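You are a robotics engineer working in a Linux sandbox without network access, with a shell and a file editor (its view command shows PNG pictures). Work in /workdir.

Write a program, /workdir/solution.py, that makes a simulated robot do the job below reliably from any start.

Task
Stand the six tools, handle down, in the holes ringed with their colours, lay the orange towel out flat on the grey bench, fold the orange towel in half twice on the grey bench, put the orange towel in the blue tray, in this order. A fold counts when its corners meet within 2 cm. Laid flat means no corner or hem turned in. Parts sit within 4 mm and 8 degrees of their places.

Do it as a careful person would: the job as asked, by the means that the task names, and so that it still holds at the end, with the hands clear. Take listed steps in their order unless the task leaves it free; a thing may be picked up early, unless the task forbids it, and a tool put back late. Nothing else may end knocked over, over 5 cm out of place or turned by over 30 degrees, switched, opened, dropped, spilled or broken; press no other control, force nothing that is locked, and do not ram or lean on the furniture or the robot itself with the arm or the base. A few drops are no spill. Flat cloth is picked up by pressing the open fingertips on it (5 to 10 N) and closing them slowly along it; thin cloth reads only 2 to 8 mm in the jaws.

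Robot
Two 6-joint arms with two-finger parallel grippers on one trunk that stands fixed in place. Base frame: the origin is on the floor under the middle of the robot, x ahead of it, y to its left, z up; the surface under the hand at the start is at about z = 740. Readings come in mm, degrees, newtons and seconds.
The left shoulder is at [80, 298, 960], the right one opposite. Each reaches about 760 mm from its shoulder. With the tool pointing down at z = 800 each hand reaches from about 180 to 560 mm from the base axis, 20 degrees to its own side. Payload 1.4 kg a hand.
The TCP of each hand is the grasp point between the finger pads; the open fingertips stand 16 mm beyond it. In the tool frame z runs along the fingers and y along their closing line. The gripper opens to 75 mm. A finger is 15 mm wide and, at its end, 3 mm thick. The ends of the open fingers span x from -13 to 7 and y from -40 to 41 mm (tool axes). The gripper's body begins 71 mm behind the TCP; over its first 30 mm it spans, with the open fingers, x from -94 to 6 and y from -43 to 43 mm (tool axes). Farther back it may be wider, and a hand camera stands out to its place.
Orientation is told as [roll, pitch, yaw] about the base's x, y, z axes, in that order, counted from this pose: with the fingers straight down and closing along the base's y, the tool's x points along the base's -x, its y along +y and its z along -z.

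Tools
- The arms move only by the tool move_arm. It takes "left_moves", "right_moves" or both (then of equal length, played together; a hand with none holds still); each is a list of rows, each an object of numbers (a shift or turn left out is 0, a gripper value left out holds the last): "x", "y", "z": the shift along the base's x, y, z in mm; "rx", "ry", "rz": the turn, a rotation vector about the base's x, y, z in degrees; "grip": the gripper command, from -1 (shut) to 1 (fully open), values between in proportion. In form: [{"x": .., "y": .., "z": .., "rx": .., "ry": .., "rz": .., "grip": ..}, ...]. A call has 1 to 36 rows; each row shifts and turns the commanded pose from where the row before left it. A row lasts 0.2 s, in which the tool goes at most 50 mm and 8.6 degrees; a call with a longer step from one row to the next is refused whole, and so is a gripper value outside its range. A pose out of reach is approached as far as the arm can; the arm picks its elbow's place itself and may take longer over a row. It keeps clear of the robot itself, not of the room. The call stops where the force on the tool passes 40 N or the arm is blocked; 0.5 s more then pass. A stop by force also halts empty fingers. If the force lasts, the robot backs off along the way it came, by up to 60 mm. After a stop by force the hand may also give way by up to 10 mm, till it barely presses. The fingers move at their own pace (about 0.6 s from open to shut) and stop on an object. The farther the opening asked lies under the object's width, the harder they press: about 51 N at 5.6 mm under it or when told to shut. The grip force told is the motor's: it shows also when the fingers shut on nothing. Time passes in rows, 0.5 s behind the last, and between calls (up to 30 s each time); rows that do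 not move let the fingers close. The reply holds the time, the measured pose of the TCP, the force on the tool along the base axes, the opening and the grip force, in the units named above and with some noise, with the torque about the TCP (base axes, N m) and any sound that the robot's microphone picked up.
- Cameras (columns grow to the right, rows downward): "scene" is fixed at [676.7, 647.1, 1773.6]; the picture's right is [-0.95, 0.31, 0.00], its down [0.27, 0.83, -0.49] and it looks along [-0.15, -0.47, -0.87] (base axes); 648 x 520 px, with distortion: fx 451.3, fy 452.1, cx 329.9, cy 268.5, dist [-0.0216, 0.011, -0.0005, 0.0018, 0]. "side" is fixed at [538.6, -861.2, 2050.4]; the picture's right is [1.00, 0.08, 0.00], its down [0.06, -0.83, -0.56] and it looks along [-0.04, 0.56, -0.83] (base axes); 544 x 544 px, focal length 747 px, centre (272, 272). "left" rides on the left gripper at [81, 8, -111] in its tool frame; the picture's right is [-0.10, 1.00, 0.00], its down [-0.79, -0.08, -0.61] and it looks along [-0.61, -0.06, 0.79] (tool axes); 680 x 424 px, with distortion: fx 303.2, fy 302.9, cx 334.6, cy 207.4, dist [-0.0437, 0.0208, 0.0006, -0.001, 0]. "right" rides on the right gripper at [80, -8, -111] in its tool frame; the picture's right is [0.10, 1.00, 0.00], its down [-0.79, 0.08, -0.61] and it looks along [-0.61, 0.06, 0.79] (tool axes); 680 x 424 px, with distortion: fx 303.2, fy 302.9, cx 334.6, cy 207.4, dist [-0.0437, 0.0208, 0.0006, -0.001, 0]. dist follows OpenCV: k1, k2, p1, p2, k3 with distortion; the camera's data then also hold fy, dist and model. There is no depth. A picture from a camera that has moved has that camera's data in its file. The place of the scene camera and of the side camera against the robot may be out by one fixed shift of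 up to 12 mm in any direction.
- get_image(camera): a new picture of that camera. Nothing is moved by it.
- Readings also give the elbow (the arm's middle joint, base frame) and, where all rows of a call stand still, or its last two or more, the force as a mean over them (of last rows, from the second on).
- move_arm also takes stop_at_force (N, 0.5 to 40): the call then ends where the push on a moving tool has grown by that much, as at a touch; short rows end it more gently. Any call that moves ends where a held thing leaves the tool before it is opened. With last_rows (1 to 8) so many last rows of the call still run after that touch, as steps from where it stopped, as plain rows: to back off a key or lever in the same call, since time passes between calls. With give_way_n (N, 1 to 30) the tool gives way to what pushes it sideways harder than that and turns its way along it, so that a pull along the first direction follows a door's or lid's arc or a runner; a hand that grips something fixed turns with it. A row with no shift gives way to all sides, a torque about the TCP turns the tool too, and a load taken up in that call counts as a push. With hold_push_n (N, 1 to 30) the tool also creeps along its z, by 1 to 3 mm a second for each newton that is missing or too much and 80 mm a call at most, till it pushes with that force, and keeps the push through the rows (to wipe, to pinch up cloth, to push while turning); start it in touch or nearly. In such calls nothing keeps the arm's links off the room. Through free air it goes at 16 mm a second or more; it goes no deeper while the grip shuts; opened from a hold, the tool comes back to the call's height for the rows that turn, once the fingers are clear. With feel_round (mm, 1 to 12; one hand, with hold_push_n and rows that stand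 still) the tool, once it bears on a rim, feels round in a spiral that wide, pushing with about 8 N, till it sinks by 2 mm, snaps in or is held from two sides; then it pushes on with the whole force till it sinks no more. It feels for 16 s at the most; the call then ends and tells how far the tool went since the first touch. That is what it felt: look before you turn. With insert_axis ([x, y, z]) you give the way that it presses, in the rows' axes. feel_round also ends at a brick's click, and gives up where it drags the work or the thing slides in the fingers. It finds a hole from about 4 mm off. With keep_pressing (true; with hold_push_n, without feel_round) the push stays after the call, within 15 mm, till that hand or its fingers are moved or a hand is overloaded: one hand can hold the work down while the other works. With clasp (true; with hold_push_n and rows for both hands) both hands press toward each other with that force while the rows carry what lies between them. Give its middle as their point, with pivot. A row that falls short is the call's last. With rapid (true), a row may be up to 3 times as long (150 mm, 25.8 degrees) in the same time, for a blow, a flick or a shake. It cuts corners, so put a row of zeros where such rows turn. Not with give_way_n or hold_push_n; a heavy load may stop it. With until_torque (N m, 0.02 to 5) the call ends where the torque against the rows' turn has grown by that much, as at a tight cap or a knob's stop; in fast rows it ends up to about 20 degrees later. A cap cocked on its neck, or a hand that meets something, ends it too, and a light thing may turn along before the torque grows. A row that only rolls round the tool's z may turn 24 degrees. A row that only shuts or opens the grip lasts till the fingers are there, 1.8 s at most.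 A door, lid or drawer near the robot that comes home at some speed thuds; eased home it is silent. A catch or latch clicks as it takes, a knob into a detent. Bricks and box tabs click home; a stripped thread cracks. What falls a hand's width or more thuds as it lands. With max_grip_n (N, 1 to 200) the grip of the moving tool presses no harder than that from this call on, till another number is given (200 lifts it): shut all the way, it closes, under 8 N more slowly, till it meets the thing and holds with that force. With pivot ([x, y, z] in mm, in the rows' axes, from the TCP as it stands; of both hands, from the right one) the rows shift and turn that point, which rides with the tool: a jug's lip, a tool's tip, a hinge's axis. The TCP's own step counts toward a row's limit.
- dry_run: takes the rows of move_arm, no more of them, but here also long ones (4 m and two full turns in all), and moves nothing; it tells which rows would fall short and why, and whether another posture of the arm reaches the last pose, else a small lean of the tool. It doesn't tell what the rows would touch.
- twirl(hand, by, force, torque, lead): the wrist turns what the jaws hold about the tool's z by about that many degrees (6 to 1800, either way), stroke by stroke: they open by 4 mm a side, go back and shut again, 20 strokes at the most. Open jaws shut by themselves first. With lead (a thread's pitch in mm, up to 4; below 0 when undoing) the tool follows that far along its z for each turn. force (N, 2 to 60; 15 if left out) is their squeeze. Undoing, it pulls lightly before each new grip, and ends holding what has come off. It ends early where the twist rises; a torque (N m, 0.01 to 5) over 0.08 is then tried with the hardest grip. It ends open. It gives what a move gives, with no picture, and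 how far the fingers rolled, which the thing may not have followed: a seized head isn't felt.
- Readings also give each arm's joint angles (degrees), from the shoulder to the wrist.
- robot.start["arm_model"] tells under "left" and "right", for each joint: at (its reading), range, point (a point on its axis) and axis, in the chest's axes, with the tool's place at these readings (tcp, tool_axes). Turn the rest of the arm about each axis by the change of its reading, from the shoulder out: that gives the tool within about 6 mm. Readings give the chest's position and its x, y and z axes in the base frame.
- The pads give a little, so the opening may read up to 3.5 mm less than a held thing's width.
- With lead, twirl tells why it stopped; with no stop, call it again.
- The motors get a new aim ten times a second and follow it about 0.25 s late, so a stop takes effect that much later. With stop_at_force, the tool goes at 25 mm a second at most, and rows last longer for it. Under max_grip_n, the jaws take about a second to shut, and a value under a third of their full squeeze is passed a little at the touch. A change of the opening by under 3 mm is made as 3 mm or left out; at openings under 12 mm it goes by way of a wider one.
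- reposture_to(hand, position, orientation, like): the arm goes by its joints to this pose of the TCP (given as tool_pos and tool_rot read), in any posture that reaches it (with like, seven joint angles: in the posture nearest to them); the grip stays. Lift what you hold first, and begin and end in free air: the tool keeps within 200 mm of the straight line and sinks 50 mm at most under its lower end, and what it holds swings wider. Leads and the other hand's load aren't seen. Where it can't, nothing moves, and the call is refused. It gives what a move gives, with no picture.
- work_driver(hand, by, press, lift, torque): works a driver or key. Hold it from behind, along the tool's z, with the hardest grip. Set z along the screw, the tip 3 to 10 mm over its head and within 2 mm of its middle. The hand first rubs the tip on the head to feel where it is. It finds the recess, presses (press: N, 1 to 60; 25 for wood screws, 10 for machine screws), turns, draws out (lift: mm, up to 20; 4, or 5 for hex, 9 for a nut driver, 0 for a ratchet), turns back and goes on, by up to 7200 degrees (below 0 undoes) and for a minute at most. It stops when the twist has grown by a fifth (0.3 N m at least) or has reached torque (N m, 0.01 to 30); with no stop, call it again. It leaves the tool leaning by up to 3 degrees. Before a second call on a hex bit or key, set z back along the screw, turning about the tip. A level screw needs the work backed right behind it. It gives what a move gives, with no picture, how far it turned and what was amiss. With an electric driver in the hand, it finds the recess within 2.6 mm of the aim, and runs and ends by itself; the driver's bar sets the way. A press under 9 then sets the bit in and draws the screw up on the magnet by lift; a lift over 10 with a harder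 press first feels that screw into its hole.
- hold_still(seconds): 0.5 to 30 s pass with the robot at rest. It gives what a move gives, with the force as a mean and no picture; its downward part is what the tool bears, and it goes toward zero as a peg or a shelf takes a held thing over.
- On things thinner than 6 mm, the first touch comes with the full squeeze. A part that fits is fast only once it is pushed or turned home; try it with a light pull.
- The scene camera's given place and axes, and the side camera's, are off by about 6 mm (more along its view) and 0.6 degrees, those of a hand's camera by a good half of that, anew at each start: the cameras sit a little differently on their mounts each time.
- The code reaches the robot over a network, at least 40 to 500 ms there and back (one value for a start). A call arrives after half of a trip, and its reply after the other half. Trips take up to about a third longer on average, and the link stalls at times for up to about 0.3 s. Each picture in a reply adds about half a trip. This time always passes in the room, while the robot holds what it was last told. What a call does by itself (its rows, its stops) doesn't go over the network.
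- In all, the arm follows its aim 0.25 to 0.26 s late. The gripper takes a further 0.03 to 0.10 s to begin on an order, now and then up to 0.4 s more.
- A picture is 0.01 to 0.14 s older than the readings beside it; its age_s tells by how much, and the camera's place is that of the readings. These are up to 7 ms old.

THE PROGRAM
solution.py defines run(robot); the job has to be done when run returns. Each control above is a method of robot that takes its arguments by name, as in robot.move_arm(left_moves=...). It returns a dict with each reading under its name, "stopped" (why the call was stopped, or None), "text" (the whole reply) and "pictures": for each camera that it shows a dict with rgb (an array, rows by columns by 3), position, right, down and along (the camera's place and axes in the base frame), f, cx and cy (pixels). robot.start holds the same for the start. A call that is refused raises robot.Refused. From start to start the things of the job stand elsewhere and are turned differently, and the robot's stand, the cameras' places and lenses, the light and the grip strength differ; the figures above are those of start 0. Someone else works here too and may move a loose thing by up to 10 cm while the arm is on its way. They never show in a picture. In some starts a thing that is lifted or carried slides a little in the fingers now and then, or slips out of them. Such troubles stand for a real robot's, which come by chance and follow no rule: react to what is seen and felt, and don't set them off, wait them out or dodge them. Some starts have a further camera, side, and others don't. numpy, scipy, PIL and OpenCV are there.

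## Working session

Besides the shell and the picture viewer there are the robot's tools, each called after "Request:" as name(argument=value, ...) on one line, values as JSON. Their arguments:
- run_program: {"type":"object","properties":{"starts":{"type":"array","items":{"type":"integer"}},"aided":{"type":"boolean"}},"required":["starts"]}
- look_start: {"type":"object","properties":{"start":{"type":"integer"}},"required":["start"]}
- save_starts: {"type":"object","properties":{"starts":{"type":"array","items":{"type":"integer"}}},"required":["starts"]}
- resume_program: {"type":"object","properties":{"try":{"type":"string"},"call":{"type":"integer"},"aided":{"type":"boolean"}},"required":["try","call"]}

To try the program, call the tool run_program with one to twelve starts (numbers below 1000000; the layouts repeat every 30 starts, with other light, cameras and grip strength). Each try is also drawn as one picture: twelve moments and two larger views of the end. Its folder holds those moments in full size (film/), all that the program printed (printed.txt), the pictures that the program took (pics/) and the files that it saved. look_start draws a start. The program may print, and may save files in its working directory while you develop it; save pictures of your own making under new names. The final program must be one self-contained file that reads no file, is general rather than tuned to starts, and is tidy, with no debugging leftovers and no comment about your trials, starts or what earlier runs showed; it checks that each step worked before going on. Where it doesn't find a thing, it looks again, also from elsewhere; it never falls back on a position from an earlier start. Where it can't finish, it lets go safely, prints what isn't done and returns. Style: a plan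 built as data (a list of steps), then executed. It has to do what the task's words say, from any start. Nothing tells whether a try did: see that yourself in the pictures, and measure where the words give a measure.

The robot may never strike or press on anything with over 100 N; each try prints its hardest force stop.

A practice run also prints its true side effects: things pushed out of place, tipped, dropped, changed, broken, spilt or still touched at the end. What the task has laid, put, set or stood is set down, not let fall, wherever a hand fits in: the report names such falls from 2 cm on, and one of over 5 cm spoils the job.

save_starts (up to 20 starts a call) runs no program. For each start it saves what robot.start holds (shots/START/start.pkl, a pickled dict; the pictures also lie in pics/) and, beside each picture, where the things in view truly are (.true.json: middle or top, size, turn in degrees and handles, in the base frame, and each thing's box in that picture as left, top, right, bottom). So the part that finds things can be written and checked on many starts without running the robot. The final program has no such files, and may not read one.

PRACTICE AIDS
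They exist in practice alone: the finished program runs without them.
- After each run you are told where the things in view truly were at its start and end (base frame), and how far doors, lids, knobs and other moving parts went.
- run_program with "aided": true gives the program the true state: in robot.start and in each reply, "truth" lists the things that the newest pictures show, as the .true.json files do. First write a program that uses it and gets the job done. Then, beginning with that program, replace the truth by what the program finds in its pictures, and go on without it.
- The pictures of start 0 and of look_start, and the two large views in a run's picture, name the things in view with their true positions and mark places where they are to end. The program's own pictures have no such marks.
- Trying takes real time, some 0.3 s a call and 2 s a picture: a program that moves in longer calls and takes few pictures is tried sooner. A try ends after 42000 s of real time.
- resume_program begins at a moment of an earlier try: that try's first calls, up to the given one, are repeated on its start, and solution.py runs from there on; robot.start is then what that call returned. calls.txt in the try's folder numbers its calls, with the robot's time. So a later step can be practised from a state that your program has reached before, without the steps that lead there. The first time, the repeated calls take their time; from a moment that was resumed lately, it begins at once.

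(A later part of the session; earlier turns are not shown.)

View /workdir/dev/m.png

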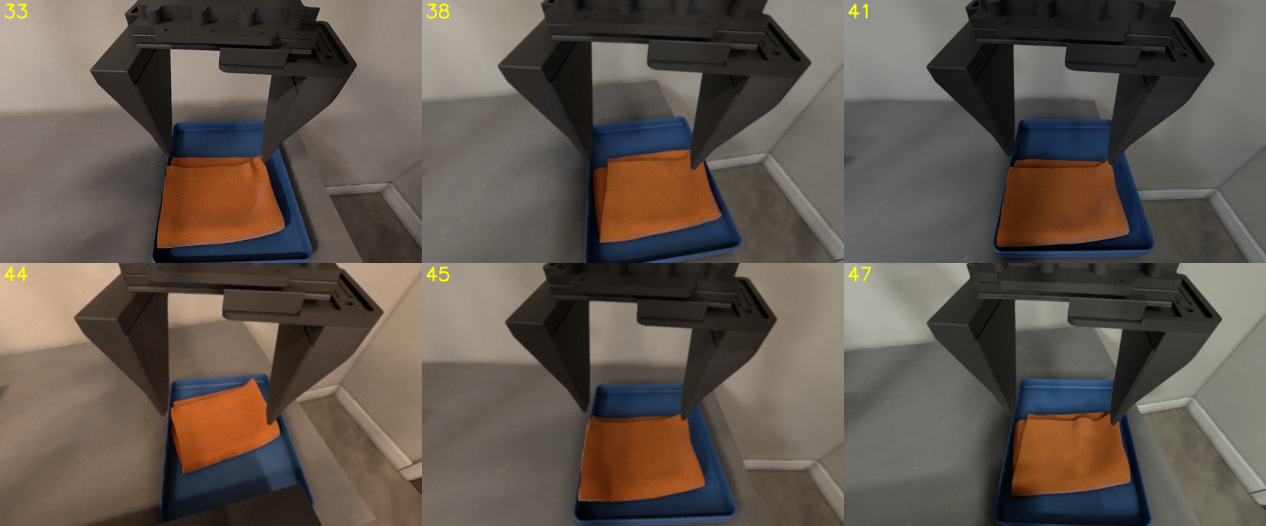

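```bash
cd /workdir/dev; wc -l src/*.py devlib.py t6.py; cat src/10_geometry.py src/40_arms.py
```

```text
   150 src/10_geometry.py
   118 src/20_views.py
   206 src/30_board.py
   261 src/40_arms.py
   287 src/50_survey.py
   361 src/60_tools.py
    95 src/65_reach.py
   250 src/68_finding.py
   138 src/70_cloth.py
    99 src/72_tray.py
   199 src/74_flatten.py
   198 src/76_fold.py
    49 src/90_plan.py
   112 devlib.py
    58 t6.py
  2581 total
import re
from collections import namedtuple
from functools import lru_cache, partial

import cv2
import numpy as np
from scipy.ndimage import gaussian_filter1d
from scipy.optimize import least_squares, linear_sum_assignment
from scipy.spatial.distance import cdist
from scipy.spatial.transform import Rotation

# Lengths are in mm and angles in degrees.

BENCH = 740.0
UP = np.array([0.0, 0.0, 1.0])


class Failure(Exception):
    """A step could not be done."""


# ---------------------------------------------------------------- geometry

def unit(v):
    v = np.asarray(v, float)
    return v / (np.linalg.norm(v, axis=-1, keepdims=True) + 1e-12)


def length(v):
    return np.linalg.norm(v, axis=-1)


def turn(vector):
    return cv2.Rodrigues(np.radians(np.asarray(vector, float)))[0]


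def turn_of(R):
    return Rotation.from_matrix(R).as_rotvec(degrees=True)


def rx(a):
    return turn([a, 0, 0])


def ry(a):
    return turn([0, a, 0])


def rz(a):
    return turn([0, 0, a])


def heading(v):
    return np.degrees(np.arctan2(v[1], v[0]))


def along(a):
    return np.array([np.cos(np.radians(a)), np.sin(np.radians(a)), 0.0])


def wrap(a, period=360.0):
    return (a + period / 2) % period - period / 2


def at_height(p, z):
    return np.array([p[0], p[1], z], float)


def hand_axes(yaw, lean=0.0, roll=0.0):
    """Tool axes with the fingers down, leaning toward the heading yaw and rolled to its left."""
    return rz(yaw) @ rx(roll) @ ry(180 - lean)


def nudged(pose, x):
    """A pose shifted by x[:3] and turned about its own origin by x[3:6]."""
    return pose[0] + x[:3], turn(x[3:6]) @ pose[1]


def chain(a, b):
    """The pose b, given in the frame a, as seen from outside that frame."""
    return a[0] + a[1] @ b[0], a[1] @ b[1]


def undo(pose):
    return -pose[1].T @ pose[0], pose[1].T


def raised(pose, height):
    return pose[0] + height * UP, pose[1]


def swing_onto(a, b):
    """The least turn that takes the direction a to b."""
    return turn(unit(np.cross(a, b)) * np.degrees(np.arctan2(length(np.cross(a, b)), np.dot(a, b))))


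# ---------------------------------------------------------------- arm kinematics
# Joints, counted alike on both sides: swing, shoulder, elbow, wrist pitch, wrist yaw, wrist roll.

SIDES = {'left': 1, 'right': -1}
UPPER_ARM, FOREARM, WRIST_LINK, SHOULDER_OUT, ELBOW_BEND = 264.0, 252.2, 74.0, 20.0, 13.76
WRIST_TO_TCP = np.array([43.97, 0.0, 166.3])


def arm_base(side):
    return np.array([60.0, 300.0 * side, 960.0])


def arm_chain(side, q):
    """Shoulder, elbow, wrist pitch joint, wrist centre, and the tool's axes."""
    pitch = q[1] + q[2] + q[3]
    a = np.radians([90, q[1], q[1] + q[2] - ELBOW_BEND, pitch])
    links = np.array([SHOULDER_OUT, UPPER_ARM, FOREARM, WRIST_LINK])
    points = arm_base(side) + np.outer(np.cumsum(links * np.sin(a)), along(q[0])) + np.outer(np.cumsum(links * np.cos(a)), UP)
    return points, rz(q[0]) @ ry(pitch) @ rx(q[4]) @ rz(q[5])


def forward(side, q):
    points, R = arm_chain(side, q)
    return points[3] + R @ WRIST_TO_TCP, R


def inverse(side, p, R):
    w = p - R @ WRIST_TO_TCP - arm_base(side)
    swing = heading(w)
    M = rz(-swing) @ R
    pitch = np.degrees(np.arctan2(M[0, 2], M[2, 2])) % 360
    yaw = np.degrees(np.arcsin(np.clip(-M[1, 2], -1, 1)))
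    roll = np.degrees(np.arctan2(M[1, 0], M[1, 1]))
    out = np.hypot(w[0], w[1]) - SHOULDER_OUT - WRIST_LINK * np.sin(np.radians(pitch))
    up = w[2] - WRIST_LINK * np.cos(np.radians(pitch))
    bend = np.arccos(np.clip((out ** 2 + up ** 2 - UPPER_ARM ** 2 - FOREARM ** 2) / (2 * UPPER_ARM * FOREARM), -1, 1))
    shoulder = np.degrees(np.arctan2(out, up) - np.arctan2(FOREARM * np.sin(bend), UPPER_ARM + FOREARM * np.cos(bend)))
    elbow = np.degrees(bend) + ELBOW_BEND
    return np.array([swing, shoulder, elbow, pitch - shoulder - elbow, yaw, roll])


def slack(q):
    """Degrees left to the nearest joint limit, or to a nearly stretched elbow."""
    return min(q[1] + 60, 112 - q[1], q[2] - 24, 170 - q[2], 88 - abs(q[3]), 88 - abs(q[4]), 118 - abs(q[5]))


def jacobian(side, q):
    """Shift (mm) and turn (degrees) of the tool for one degree at each joint."""
    points, R = arm_chain(side, q)
    tcp = points[3] + R @ WRIST_TO_TCP
    across = along(q[0] + 90)
    axes = np.array([UP, across, across, across, R @ rz(-q[5])[:, 0], R[:, 2]])
    pivots = np.array([arm_base(side), *points, points[3]])
    return np.vstack([np.radians(np.cross(axes, tcp - pivots)).T, axes.T])


# ---------------------------------------------------------------- arms

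FULL_OPENING = 75.0
FINGERTIPS = np.array([[5.8, -39.0, 13.5], [5.8, 39.0, 13.5]])
# How far the command must lead each joint before it moves, upward and downward in angle.
FRICTION = np.array([[0.3, 1.5, 0.85, 1.3, 1.1, 0.85], [-0.3, -1.45, -1.35, -1.3, -1.1, -0.85]])
GEAR_PLAY = np.array([0.25, 0.0, 0.0, 0.0, 0.1, 0.1])
STIFFNESS = np.array([80.0, 80.0, 80.0, 10.0, 10.0, 10.0])  # N m for one radian
WRIST_LEAD = np.array([0.0, 0.0, 0.0, 0.6, 0.6, 0.6])  # rows by which the slow wrist is led
# Spread of an arm's errors: six joint offsets, the camera's shift and turn, the wrist's sag.
ARM_ERROR_SPREAD = np.array([1.0, 1.0, 1.2, 2.0, 2.0, 2.0, 3.5, 3.5, 3.5, 0.35, 0.35, 0.35, 0.4])

# Cuts through a finger: tool z, the x of its slanting edge, its thickness.
FINGER_CUTS = ((16, -7, 3), (-10, -29, 9), (-32, -49, 15), (-42, -65, 19), (-55, -95, 24), (-70, -97, 27))


def box_corners(low, high):
    return np.array([[x, y, z] for x in (low[0], high[0]) for y in (low[1], high[1]) for z in (low[2], high[2])], float)


def gripper_parts(opening):
    """Convex parts of the hand, each by its corners in the tool's frame."""
    parts = [box_corners((-94, -43, -101), (6, 43, -71)), box_corners((-80, -35, -200), (-8, 35, -101)), box_corners((72, -20, -134), (96, 20, -109))]
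    for side in (-1, 1):
        cuts = [[(x, side * (opening / 2 + y), z) for x in (7, edge) for y in (0, thickness)] for z, edge, thickness in FINGER_CUTS]
        parts += [np.array(a + b, float) for a, b in zip(cuts, cuts[1:])]
    return parts


@lru_cache(maxsize=None)
def gripper_points(opening, count=5):
    """Points all over the hand, in the tool's frame."""
    pairs = [(a, b) for part in gripper_parts(opening) for k, a in enumerate(part) for b in part[k + 1:]]
    return np.unique(np.round([a + s * (b - a) for a, b in pairs for s in np.linspace(0, 1, count)]), axis=0)


def body_of(side, pose, opening):
    """Centres and radii of balls that cover the hand and its arm."""
    q = inverse(side, *pose)
    (shoulder, elbow, pitch, wrist), _ = arm_chain(side, q)
    crook = elbow + rz(q[0]) @ ry(q[1] + q[2]) @ [-60, 0, 0]
    motor = wrist + rz(q[0]) @ ry(q[1:4].sum()) @ [-66, 0, 0]
    links = [(shoulder + elbow) / 2, elbow, *np.linspace(crook, pitch, 5), wrist, motor]
    hand = pose[0] + gripper_points(5 * round(opening / 5), 3) @ pose[1].T
    return np.vstack([links, hand]), np.append([35, 45, 40, 36, 36, 38, 50, 42, 46], np.zeros(len(hand)))


class Arm:
    """One arm: what it reads, what it was told, and its calibration."""

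    def __init__(self, name, start):
        self.name, self.side = name, SIDES[name]
        self.errors = np.zeros(len(ARM_ERROR_SPREAD))
        self.q, self.way = None, np.zeros(6)
        self.read(start)
        self.aim = self.q.copy()
        p, R = forward(self.side, self.q)
        C, axes = camera_pose(start['pictures'][name])
        self.given_mount = R.T @ (C - p), R.T @ axes

    def read(self, reply):
        R = Rotation.from_euler('xyz', reply[self.name + '_tool_rot'], degrees=True).as_matrix() @ hand_axes(0)
        self.note(inverse(self.side, np.array(reply[self.name + '_tool_pos']), R))
        self.width, self.posture = reply[self.name + '_gripper_width'], list(reply[self.name + '_joint angles'])
        self.force = np.array(reply.get(self.name + '_mean force', reply[self.name + '_ft_force']))

    def read_picture(self, picture):
        C, axes = camera_pose(picture)
        R = axes @ self.given_mount[1].T
        self.note(inverse(self.side, C - R @ self.given_mount[0], R))

    def note(self, q):
        if self.q is not None:
            self.way = np.clip(self.way + (q - self.q) / np.maximum(GEAR_PLAY, 0.2), -1, 1)
        self.q = q

    def true_joints(self, q, way=0.0, errors=None):
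        errors = self.errors if errors is None else errors
        reach = UPPER_ARM * np.sin(np.radians(q[1])) + FOREARM * np.sin(np.radians(q[1] + q[2] - ELBOW_BEND))
        sag = np.array([0, 0.0013 * (reach - 300), 0, (0.9 + errors[12]) * np.sin(np.radians(q[1:4].sum())), 0, 0])
        return q + errors[:6] + sag - GEAR_PLAY * way

    def joints_for(self, pose):
        q = inverse(self.side, *pose)
        return 2 * q - self.true_joints(q)

    def slack(self, pose):
        q = self.joints_for(pose)
        return slack(q) if q[2] > ELBOW_BEND + 3 else q[2] - 24 - length(forward(self.side, self.true_joints(q))[0] - pose[0]) / 3

    @property
    def pose(self):
        return forward(self.side, self.true_joints(self.q, self.way))

    def mount(self, errors=None):
        return nudged(self.given_mount, (self.errors if errors is None else errors)[6:12])

    def camera(self, pose=None, errors=None):
        (p, R), (C, axes) = pose or self.pose, self.mount(errors)
        return p + R @ C, R @ axes

    def tool_for(self, camera):
        C, axes = self.mount()
        R = camera[1] @ axes.T
        return camera[0] - R @ C, R

    def hide_gripper(self, view):
        """Marks the fingers and the gripper's body as not to be read in this hand's picture."""
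        half = self.width / 2
        parts = [[(x, y, z) for x, z in ((9, -69), (-90, -69), (9, -90)) for y in (-60, 60)]]
        for s in (-1, 1):
            parts.append([(x, s * (half + y), z) for x, z, thick in ((8, 17, 4), (-5, 17, 4), (8, -8, 7), (-22, -8, 7)) for y in (-0.5, thick)])
            parts.append([(x, s * (half + y), z) for x, z, thick in ((8, -8, 7), (-22, -8, 7), (9, -50, 19), (9, -70, 21), (-72, -70, 21))
                          for y in (-0.5, thick)])
        for part in parts:
            hull = cv2.convexHull(np.round(view.project(part, self.mount())).astype(np.int32))
            cv2.fillConvexPoly(view.free, hull, 0)
        view.free = cv2.erode(view.free, np.ones((3, 3)))

    def lean_for(self, q, force):
        """How far the command must lie beyond the joints for the tool to push with this force."""
        return np.degrees(np.degrees(jacobian(self.side, q)[:3].T @ force / 1000) / STIFFNESS)

    def aims(self, track):
        """Commands, one for each row, that take the joints along a track in spite of their friction."""
        where, lead, out = self.q.copy(), np.clip(self.aim - self.q, FRICTION[1], FRICTION[0]), []
        for k, q in enumerate(track):
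            step = q - where
            moves = abs(step) > 0.12
            lead = np.where(moves, np.where(step > 0, FRICTION[0], FRICTION[1]), lead)
            where = np.where(moves, q, where)
            out.append(where + lead + WRIST_LEAD * (track[min(k + 1, len(track) - 1)] - q))
        return out


def pose_between(a, b, share):
    return a[0] + share * (b[0] - a[0]), turn(share * turn_of(b[1] @ a[1].T)) @ a[1]


class Rig:
    """Both arms and all cameras."""

    def __init__(self, robot):
        self.robot = robot
        self.arms = {name: Arm(name, robot.start) for name in SIDES}
        self.left, self.right = self.arms['left'], self.arms['right']
        self.fixed = {name: camera_pose(p) for name, p in robot.start['pictures'].items() if name not in SIDES}
        self.stopped = None

    def other(self, arm):
        return self.right if arm is self.left else self.left

    def look(self, name):
        picture = self.robot.get_image(camera=name)['pictures'][name]
        if name in self.fixed:
            return View(name, picture, self.fixed[name])
        arm = self.arms[name]
        arm.read_picture(picture)
        view = View(name, picture, arm.camera())
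        view.joints = arm.q, arm.way
        arm.hide_gripper(view)
        return view

    def play(self, aims, grips=None, rest=0, **options):
        """Sends joint commands, a list for each arm, as rows; grips lists an opening (mm) or None for each of them.

        Commands that the robot finds out of reach are left out."""
        grips, count = grips or {}, len(next(iter(aims.values())))
        rows, owners = {arm: [] for arm in aims}, []
        last = {arm: forward(arm.side, arm.aim) for arm in aims}
        for k in range(count):
            poses = {arm: forward(arm.side, aims[arm][k]) for arm in aims}
            steps = {arm: np.append(poses[arm][0] - last[arm][0], turn_of(poses[arm][1] @ last[arm][1].T)) for arm in aims}
            parts = 1 + int(max(max(length(s[:3]) / 49, length(s[3:]) / 8.5) for s in steps.values()) / (3 if options.get('rapid') else 1))
            for arm in aims:
                row = dict(zip(('x', 'y', 'z', 'rx', 'ry', 'rz'), (steps[arm] / parts).tolist()))
                if arm in grips and grips[arm][k] is not None:
                    row['grip'] = float(np.clip(2 * grips[arm][k] / FULL_OPENING - 1, -1, 1))
                rows[arm] += [row] * parts
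            last, owners = poses, owners + [k] * parts
        for first in range(0, len(owners) + rest, 36):
            reply = self.robot.move_arm(**{arm.name + '_moves': (rows[arm] + [{}] * rest)[first:first + 36] for arm in aims}, **options)
            self.take(reply)
            short = [int(number) for key in reply if 'out of reach' in key for number in re.findall(r'\d+', str(reply[key]))[:1]]
            if self.stopped or short:
                break
        for arm in aims:
            arm.aim = arm.q.copy() if self.stopped or short else aims[arm][-1]
        if short and not self.stopped:
            for arm in aims:
                self.restate(arm)
            k = owners[min(first + min(short), len(owners)) - 1] + 2
            if k < count:
                return self.play({arm: aims[arm][k:] for arm in aims}, {arm: grips[arm][k:] for arm in grips}, rest, **options)
        return not self.stopped

    def take(self, reply):
        self.stopped = reply['stopped']
        for arm in self.arms.values():
            arm.read(reply)

    def restate(self, arm):
        """Rows only tell changes; this gives an arm's command anew as a whole."""
        p, R = forward(arm.side, arm.aim)
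        angles = Rotation.from_matrix(R @ hand_axes(0).T).as_euler('xyz', degrees=True)
        try:
            self.take(self.robot.reposture_to(hand=arm.name, position=p.tolist(), orientation=angles.tolist(), like=arm.posture))
        except self.robot.Refused as refusal:
            print('The %s arm keeps its command: %s' % (arm.name, refusal))
            LOG('TROUBLE refused', refusal)

    def tracks(self, paths, speed, straight=True):
        """Joint tracks, row by row, through the waypoints of each arm; all arms pass their waypoints together, with no speed given one in each row."""
        poses = {arm: [arm.pose, *path] for arm, path in paths.items()}
        joints = {arm: np.array([arm.joints_for(pose) for pose in poses[arm]]) for arm in paths}
        rows = np.max([[1 + int(max(length(b[0] - a[0]) / (0.2 * speed), length(turn_of(b[1] @ a[1].T)) / 6.5, abs(step).max() / 7)) if speed else 1
                        for a, b, step in zip(poses[arm], poses[arm][1:], np.diff(joints[arm], axis=0))] for arm in paths], axis=0)
        legs = [(k, (row + 1) / count) for k, count in enumerate(rows) for row in range(count)]
        return {arm: [arm.joints_for(pose_between(poses[arm][k], poses[arm][k + 1], s)) if straight else q[k] + s * (q[k + 1] - q[k]) for k, s in legs]
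                for arm, q in joints.items()}

    def move(self, paths, speed=160.0, straight=True, openings=None, rest=1, push=None):
        """Moves the arms through their waypoints, setting the openings at the outset and pushing as told all along."""
        aims, options = {}, {} if speed else {'rapid': True}
        for arm, track in self.tracks(paths, speed, straight).items():
            track = [np.clip(q, [-170, -80, 20, -86, -86, -116], [170, 115, 172, 86, 86, 116]) for q in track]
            aims[arm] = [a + (0 if push is None else arm.lean_for(q, push)) for a, q in zip(arm.aims(track), track)]
        grips = {arm: [opening] * len(aims[arm]) for arm, opening in (openings or {}).items()}
        return self.play(aims, grips, rest, **options)

    def grip(self, arms, openings, rest=0, **options):
        """Takes the fingers through a list of openings, one for each row, with the arms at rest."""
        return self.play({arm: [arm.aim] * len(openings) for arm in arms}, {arm: openings for arm in arms}, rest, **options)

    def settle(self, goals, tolerance=1.5, point=np.zeros(3), weights=(1, 1, 1), tries=5, swing=True):
        """Works the joints free of their friction until a point of each tool is at its goal; tells the largest miss."""
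        for attempt in range(tries + 1):
            aims, worst = {}, 0.0
            for arm, goal in goals.items():
                p, R = arm.pose
                miss = np.append((goal[0] + goal[1] @ point - p - R @ point) * weights, turn_of(goal[1] @ R.T))
                worst = max(worst, length(miss[:3]))
                if length(miss[:3]) < tolerance and length(miss[3:]) < 1.5 + tolerance / 2:
                    continue
                J = jacobian(arm.side, arm.q)
                J[:3] = (J[:3] + np.radians(np.cross(J[3:].T, R @ point)).T) * np.array(weights)[:, None]
                free, scale = np.array([swing] + [True] * 5), np.array([1, 1, 1, 0.6, 0.6, 0.6])
                for _ in range(2):
                    A = J * scale[:, None] * free
                    step = np.linalg.solve(A.T @ A + np.diag([0.6, 0.6, 0.6, 0.05, 0.05, 0.02]), A.T @ (miss * scale))
                    free = abs(step) > [0.12, 0.15, 0.15, 0.05, 0.05, 0.3]
                lead = arm.aim - arm.q
                needed = np.where(step > 0, FRICTION[0], FRICTION[1]) * 0.9
                needed = np.where(lead / needed > 0.75, lead, needed)
                aims[arm] = [arm.q + np.where(free, step + needed, 0.6 * lead)]
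            if not aims or attempt == tries:
                break
            self.play(aims, rest=2)
        return worst
```

```bash
cd /workdir/dev; cat src/65_reach.py src/68_finding.py
```

```text
# ---------------------------------------------------------------- choosing poses and ways that are clear

ROOM_WANTED, SLACK_WANTED = 9.0, 7.0


def tips_at(point, R):
    """The pose in which the ends of the fingers are at this point, with their lowest corner at its height."""
    return point - 16 * R[:, 2] + 7 * abs(R[2, 0]) * UP, R


def tips_of(pose):
    return pose[0] - tips_at(np.zeros(3), pose[1])[0]


def yaw_of(R):
    """The heading that the hand has once it is set upright."""
    return wrap(heading((swing_onto(R[:, 2], -UP) @ R)[:, 1]) - 90)


def cheapest(scene, arm, options, opening, other, lifts=(0,), but=None):
    """The cost and pose of the best of the options (cost, pose); want of reach or room, at each of the lifts, adds to the cost."""
    best = (np.inf, None)
    for cost, pose in sorted(options, key=lambda option: option[0]):
        if cost >= best[0]:
            break
        cost += 10 * max(SLACK_WANTED - min(arm.slack(raised(pose, lift)) for lift in lifts), 0) ** 1.5 + 6 * max(abs(arm.joints_for(pose)[4]) - 55, 0)
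        if cost < best[0]:
            cost += 6 * max(ROOM_WANTED - min(scene.room(arm, raised(pose, lift), opening, other, but) for lift in lifts), 0) ** 1.5
            best = min(best, (cost, pose), key=lambda b: b[0])
    return best


def free_pose(scene, arm, point, R, opening, other=None, last=None):
    """The pose with the fingertips at the point that is turned least from R, and from the last one, yet in reach and clear."""
    out, options = heading(point - arm_base(arm.side)), []
    for lean in range(-16, 90, 8):
        for roll in (0, -15, 15, -30, 30):
            tilt = turn(roll * along(out)) @ turn(-lean * along(out + 90))
            for swerve in range(-90, 91, 15):
                axes = tilt @ rz(swerve) @ R
                change = 0 if last is None else np.degrees(np.arccos(np.clip((np.trace(axes @ last.T) - 1) / 2, -1, 1)))
                options.append((abs(swerve) + 0.5 * abs(lean) + 0.8 * abs(roll) + 0.3 * change, tips_at(point, axes)))
    cost, pose = cheapest(scene, arm, options, opening, other)
    if cost > 400:
        raise Failure('the %s hand has no room or reach there' % arm.name)
    return pose


def travel(scene, goals, openings=None, rest=3):
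    """Takes hands to their goals by a way that is high and wide enough to be clear."""
    rig = scene.rig
    widths = {arm: max(arm.width, (openings or {}).get(arm, 0)) for arm in goals}
    best = (-np.inf, None)
    for height, apart in ((70, 0), (70, 50), (130, 0), (130, 60), (200, 0), (200, 100), (270, 0), (270, 140)):
        paths = {}
        for arm, goal in goals.items():
            other = rig.other(arm)
            paths[arm] = []
            for pose, beside in ((arm.pose, other.pose), (goal, goals.get(other, other.pose))):
                tips = tips_of(pose)
                away = apart * along(heading(tips - tips_of(beside))) * (length(tips - tips_of(beside)) < 350)
                paths[arm].append(free_pose(scene, arm, at_height(tips + away, max(tips[2], BENCH + height)), pose[1], widths[arm]))
            paths[arm].append(goal)
        poses = {arm: [forward(arm.side, arm.true_joints(q)) for q in track] for arm, track in rig.tracks(paths, 160, straight=False).items()}
        rooms = [min(scene.room(arm, poses[arm][k], widths[arm], poses[rig.other(arm)][k] if len(goals) > 1 else rig.other(arm).pose) for arm in goals)
                 for k in range(len(next(iter(poses.values()))))]
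        spare = min(rooms) - min(rooms[0], rooms[-1], 2 * ROOM_WANTED)
        best = max(best, (spare, paths), key=lambda b: b[0])
        if spare > -3:
            break
    LOG('   travel', height, apart, best[0], min(rooms))
    if not rig.move(best[1], straight=False, openings=openings, rest=rest) or rest and any(length(arm.pose[0] - goal[0]) > 70 for arm, goal in goals.items()):
        raise Failure('an arm does not get through')


def carry(scene, ways, speed=130.0, rest=1):
    """Takes the fingertips straight through points, each with the axes that the hand should have there."""
    rig = scene.rig
    last = {arm: arm.pose for arm in rig.arms.values()}
    ways = {arm: [(tips_of(arm.pose), arm.pose[1])] + way for arm, way in ways.items()}
    paths = {arm: [] for arm in ways}
    for k in range(1, len(next(iter(ways.values())))):
        steps = 1 + bool(speed) * int(max(max(length(way[k][0] - way[k - 1][0]) / 110, length(turn_of(way[k][1] @ way[k - 1][1].T)) / 40) for way in ways.values()))
        for share in np.arange(1, steps + 1) / steps:
            before = dict(last)
            for checked in (False, True) if len(ways) > 1 else (True,):
                for arm, way in ways.items():
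                    other = last[rig.other(arm)] if checked else None
                    last[arm] = free_pose(scene, arm, *pose_between(way[k - 1], way[k], share), arm.width, other, before[arm][1])
            for arm in ways:
                paths[arm].append(last[arm])
    LOG('   carry', {arm.name[0]: ' '.join('%d/%d/%d/%d' % (yaw_of(p[1]), np.degrees(np.arccos(np.clip(-p[1][2, 2], -1, 1))), arm.slack(p), scene.room(arm, p, arm.width, paths[rig.other(arm)][k] if len(paths) > 1 else None)) for k, p in enumerate(path)) for arm, path in paths.items()})
    return rig.move(paths, speed, rest=rest)


# ---------------------------------------------------------------- finding the towel and the tray

WHOLE_BENCH = (130, -640), (900, 480)
Tip = namedtuple('Tip', 'point inward flaw')
ROUNDED, SHAPELESS = 0.8, 1.0  # the flaws of a mere end of the outline, and of a place within it
BALL = np.vstack([box_corners(-np.ones(3), np.ones(3)) * 0.66, 1.15 * np.eye(3), -1.15 * np.eye(3)])


def disc(radius):
    return cv2.getStructuringElement(cv2.MORPH_ELLIPSE, (2 * int(radius) + 1,) * 2)


def grown(mask, radius):
    return cv2.dilate(mask.astype(np.uint8), disc(radius)) > 0


def largest_patch(mask):
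    count, labels, stats, _ = cv2.connectedComponentsWithStats(mask.astype(np.uint8))
    return labels == 1 + stats[1:, cv2.CC_STAT_AREA].argmax() if count > 1 else mask


def over_area(view, low, high):
    """The pixels whose rays come down on this part of the bench."""
    height, width = view.free.shape
    ground = view.on_level(4.0 * np.stack(np.meshgrid(np.arange(width // 4), np.arange(height // 4)), -1) + 2, BENCH)[..., :2]
    inside = ((ground > low) & (ground < high)).all(-1)
    return (cv2.resize(inside.astype(np.uint8), (width, height), interpolation=cv2.INTER_NEAREST) > 0) & (view.free > 0)


def patches_like(core, amount, least, floor, alike, area):
    """The patches that reach into the area and have the least share of the core's amount of colour, against what lies around the core."""
    if core.sum() < 120:
        return np.zeros_like(core)
    full, around = np.median(amount[core]), max(np.percentile(amount[grown(core, 20) & ~grown(core, 4)], 35), floor)
    mask = (amount > around + least * (full - around)) & alike
    mask = cv2.morphologyEx(cv2.morphologyEx(mask.astype(np.uint8), cv2.MORPH_OPEN, disc(1)), cv2.MORPH_CLOSE, disc(2))
    count, labels = cv2.connectedComponents(mask)
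    strong = np.bincount(labels[area & (amount > 0.7 * full)], minlength=count)
    return (strong[labels] > 25 + 0.03 * np.bincount(labels.ravel())[labels]) & (mask > 0)


def mark_things(view):
    """Notes in the view which pixels show the towel and which the tray."""
    red, green, blue = cv2.GaussianBlur(view.rgb.astype(np.float32), (0, 0), 0.7).transpose(2, 0, 1)
    warmth, redness = (red - blue) / (red + green + blue + 15), (red - green) / (red - blue + 1e-3)
    area = over_area(view, (190, -420), (820, 330))
    core = largest_patch(~grown(~(area & (warmth > 0.27) & (red > 45) & (abs(redness - 0.66) < 0.13)), 2))
    shade = np.median(redness[core]) if core.any() else 0
    view.towel = patches_like(core, warmth, 0.36, -0.03, (redness > shade - 0.11) & (redness < shade + 0.32), area)
    area = over_area(view, WHOLE_BENCH[0], (900, 100))
    view.tray = patches_like(largest_patch(area & (warmth < -0.13) & (abs(redness - 0.45) < 0.25)), -warmth, 0.28, -0.08, abs(redness - 0.45) < 0.5, area)


def look(scene, name):
    """A view with the towel and the tray marked in it, and all but the tray that may stand before them hidden."""
    view = scene.rig.look(name)
    middle, half = np.array(PLATFORM)
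    parts = [box_corners((-60, y, 793), (middle[0] + half[0] + 6, y + 110, 868)) for y in range(-440, 440, 110)]
    for arm in scene.rig.arms.values():
        centres, radii = body_of(arm.side, arm.pose, arm.width)
        balls = [centre + (radius + 8) * BALL for centre, radius in zip([arm_base(arm.side), *centres[:9]], [50, *radii[:9]])]
        parts += [np.vstack(pair) for pair in zip(balls, balls[1:])]
        if arm.name != name:
            hand = gripper_parts(arm.width) + [box_corners((-30, -10, -190), (90, 10, -125))]
            parts += [(arm.pose[0] + part[:, None] @ arm.pose[1].T + 7 * BALL).reshape(-1, 3) for part in hand]
    view.hide(parts)
    mark_things(view)
    view.hide([scene.stand.to_base(box_corners((STAND_X - 15, -100, 0), (STAND_X + 15, 100, STAND_TOP + TOOL_LENGTH - HOLE_DEPTH + 5)))])
    board = view.covered_by([scene.board.to_base(box_corners((-175, -115, 0), (175, 115, BOARD_TOP + 2))),
                             scene.board.to_base(box_corners((-174, -85, 0), (100, 85, 42))),
                             scene.stand.to_base(box_corners((STAND_X - 32, -109, 0), (STAND_X + 32, 109, STAND_TOP + 3)))])
    view.free[board & ~view.covered_by([scene.board.to_base(board_outline(5))])] = 0
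    # the board shines orange beside the towel, so only a wide patch on it counts
    wide = cv2.morphologyEx(view.towel.astype(np.uint8), cv2.MORPH_OPEN, disc(min(22 * view.focal[0] / length(view.pose[0] - scene.board.pose[0]), 30)))
    view.towel &= ~board | (wide > 0)
    return view


def overview(scene, arms):
    """Views from the fixed cameras, and from these hands raised at their own sides."""
    middle = at_height(scene.workplace + [190, 0], BENCH)
    goals = {}
    for arm in arms:
        R = hand_axes(-62 * arm.side, 3)
        goals[arm] = middle - 500 * R @ unit([-0.54, 0, 0.84]) - R @ arm.mount()[0], R
    travel(scene, goals, dict.fromkeys(arms, FULL_OPENING), rest=4)
    return [look(scene, name) for name in [arm.name for arm in arms] + list(scene.rig.fixed)]


def rim_of(view, mask, other):
    """Pixel places on the mask's outline where nothing else stands before it."""
    contours = cv2.findContours(mask.astype(np.uint8), cv2.RETR_EXTERNAL, cv2.CHAIN_APPROX_NONE)[0]
    uv = np.vstack([np.zeros((0, 2), int)] + [contour[::2, 0] for contour in contours])
    clear = cv2.erode(((view.free > 0) & ~other).astype(np.uint8), disc(3), borderValue=0)
    return uv[clear[uv[:, 1], uv[:, 0]] > 0] + 0.5


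def rectangle(middle, yaw, half):
    """Corners, counter-clockwise from the one that is near and left at yaw 0."""
    return middle[:2] + np.array([[-1, 1], [-1, -1], [1, -1], [1, 1]]) * half @ rz(yaw)[:2, :2].T


def frame_yaw(corners):
    """The heading of a rectangle's sides, within a quarter turn of the base's x."""
    return wrap(heading(corners[2] + corners[3] - corners[0] - corners[1]), 180)


def sizes_of(corners):
    """The lengths of the near, right, far and left side."""
    return length(np.roll(corners, -1, 0) - corners)


def outside_sides(corners, points):
    """How far each point lies outside each side of a convex outline."""
    sides = unit(np.roll(corners, -1, 0) - corners)
    normals = sides[:, ::-1] * [1, -1]
    return points[..., :2] @ normals.T - (corners * normals).sum(1)


def fit_slab(rims, corners, heights, firmness):
    """Fits the four corners of a slab that lies on the bench to its rims, given as pairs of a view and pixel places.

    heights gives its height at each side, and firmness how well it keeps its shape.
    Also tells what length of each side was seen, and how much of the rims near it agrees."""
    grounds = [np.vstack([view.on_level(uv, BENCH + z)[:, :2] for view, uv in rims if len(uv)] + [np.zeros((0, 2))]) for z in (1, 31)]
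    first = corners - corners.mean(0)

    def misses(corners):
        low, high = (outside_sides(corners, ground) for ground in grounds)
        return np.minimum(low, low + (high - low) * (np.array(heights) - 1) / 30)

    def misfit(x, near, scale, guess):
        corners = x[3:].reshape(4, 2) + x[:2] + first @ rz(x[2])[:2, :2].T
        miss = misses(corners)[near].max(1) / scale
        return np.concatenate([np.sign(miss) * np.sqrt(np.log1p(miss ** 2)), (x[:3] - guess) / [25, 25, 8], x[3:] * firmness])

    x = np.concatenate([corners.mean(0), np.zeros(9)])
    guess = x[:3].copy()
    for scale in (10, 4, 2):
        near = abs(misses(corners).max(1)) < 4 * scale
        x = least_squares(misfit, x, args=(near, scale, guess), max_nfev=20).x
        corners = x[3:].reshape(4, 2) + x[:2] + first @ rz(x[2])[:2, :2].T
    miss = misses(corners)
    agree = abs(miss.max(1)) < 6
    seen = [8.0 * len(np.unique(grounds[0][agree & (miss.argmax(1) == k)] @ unit(corners[(k + 1) % 4] - corners[k]) // 8)) for k in range(4)]
    return corners, np.array(seen), agree.sum() / max((abs(miss.max(1)) < 45).sum(), 1)


def creases_in(view):
    """The pixels of the towel at which its shading changes sharply: at ridges, and at hems that lie on it."""
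    inner = cv2.erode((view.towel & (view.free > 0)).astype(np.uint8), disc(3), borderValue=0).astype(np.float32)
    level = np.log(view.rgb.astype(np.float32).sum(2) + 10)
    fine, coarse = (cv2.GaussianBlur(level * inner, (0, 0), s) / (cv2.GaussianBlur(inner, (0, 0), s) + 1e-6) for s in (1.5, 4.5))
    return abs(fine - coarse) * inner > 0.06


class Footprint:
    """Where on a level the views show a thing, and where they show that there is none of it.

    Unknown things may stand before the fixed cameras, so these count only where no hand sees the bench."""

    def __init__(self, views, masks, z):
        self.plan = plan = Plan(*WHOLE_BENCH, 2.0)
        shown, self.bare, self.creased, settled = np.zeros((4, *plan.shape), bool)
        for view, mask in sorted(zip(views, masks), key=lambda pair: pair[0].name not in SIDES):
            here = plan.lay(view, mask.astype(np.float32), z) > 0.5
            clear = plan.lay(view, view.free * ~grown(view.towel & ~mask, 2), z) > 0.99
            shown |= here
            if view.name in SIDES:
                self.creased |= plan.lay(view, creases_in(view).astype(np.float32), z) > 0.5
                self.bare |= clear & ~here
                settled |= clear
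            else:
                self.bare |= clear & ~here & ~settled
        covered = shown & ~self.bare
        self.covered = covered & largest_patch(grown(cv2.erode(covered.astype(np.uint8), disc(3)), 11))
        self.cells = plan.xy[self.covered]
        self.area = len(self.cells) * plan.cell ** 2

    def creased_within(self, corners, margin):
        """The creased area that lies more than the margin inside an outline."""
        return (outside_sides(corners, self.plan.xy[self.creased]).max(1) < -margin).sum() * self.plan.cell ** 2

    def lack_at(self, corners):
        """How far each corner lies out on the bare bench."""
        return cdist(corners, self.plan.xy[~self.bare]).min(1)

    def end_toward(self, outward, near=None):
        """The middle of the outline's end in a heading, as a tip; near restricts it to the surroundings of a point."""
        cells = self.cells if near is None else self.cells[length(self.cells - near[:2]) < 130]
        if len(cells) < 100:
            raise Failure('the towel is not in view')
        out = cells @ along(outward)[:2]
        middle = cells[out > out.max() - 14].mean(0)
        point = cells[(length(cells - middle) - 0.9 * out).argmin()]
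        return Tip(at_height(point, BENCH), heading(cells[length(cells - point) < 40].mean(0) - point), ROUNDED)

    def tip_near(self, point, within):
        return min((tip for tip in self.tips() if length(tip.point - point) < within), key=lambda tip: length(tip.point - point), default=None)

    def box(self):
        """The least rectangle about the thing, or None."""
        if len(self.cells) < 1000:
            return None
        middle, size, yaw = cv2.minAreaRect(self.cells.astype(np.float32))
        return rectangle(np.array(middle), wrap(yaw, 90), np.array(size if abs(wrap(yaw, 180)) < 45 else size[::-1]) / 2)

    def tips(self):
        """The outline's tips, each as its place, the heading into the cloth, and how unlike a free square corner it is."""
        plan, rim = self.plan, self.covered & grown(self.bare, 1)
        filled = self.covered + 0.5 * (~self.covered & ~self.bare)
        near, far = (cv2.filter2D(filled, -1, disc(r / plan.cell) / disc(r / plan.cell).sum()) for r in (20, 46))
        share = np.where(rim, near + far, 9) / 2
        found = []
        while share.min() < 0.41 and len(found) < 8:
            cell = np.unravel_index(share.argmin(), share.shape)
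            away = plan.xy - plan.xy[cell]
            distance = length(away)
            share[distance < 36] = 9
            tip = self.covered & (distance < 44)
            flaw = abs(near[cell] - 0.27) + abs(far[cell] - 0.26) + 0.4 * self.creased[tip].mean()
            if tip.sum() > 0.09 * (distance < 44).sum():
                found.append(Tip(at_height(plan.xy[cell], BENCH), heading(away[tip].mean(0)), flaw))
        return found


def towel_footprint(views, z=BENCH + 4):
    return Footprint(views, [view.towel for view in views], z)


def fit_towel(views, corners, heights, firmness=0.1):
    return fit_slab([(view, rim_of(view, view.towel, view.tray)) for view in views if view.name in SIDES], corners, heights, firmness)


def fit_tray(scene, views):
    """Takes the tray's place from the views if they show it; tells whether they do."""
    rims = [(view, rim_of(view, view.tray, view.towel)) for view in views]
    guesses = [(scene.tray.pose[0], scene.tray.yaw)] if scene.tray else []
    box = Footprint(views, [view.tray for view in views], BENCH + TRAY_TOP / 2).box()
    if box is not None:
        guesses += [(box.mean(0), heading(box[3] - box[0]) + quarter) for quarter in (0, 90)]
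    for middle, yaw in guesses:
        corners, seen, share = fit_slab(rims, rectangle(middle, yaw, TRAY_HALF), [TRAY_TOP] * 4, 0.6)
        LOG('   tray', ''.join(view.name[0] for view in views), corners.mean(0), heading(corners[3] - corners[0]), seen, share)
        if share > 0.65 and seen[::2].sum() > 70 and seen[1::2].sum() > 70:
            scene.tray = Tray(level_pose(corners.mean(0), frame_yaw(corners)))
            return True
    return False
```

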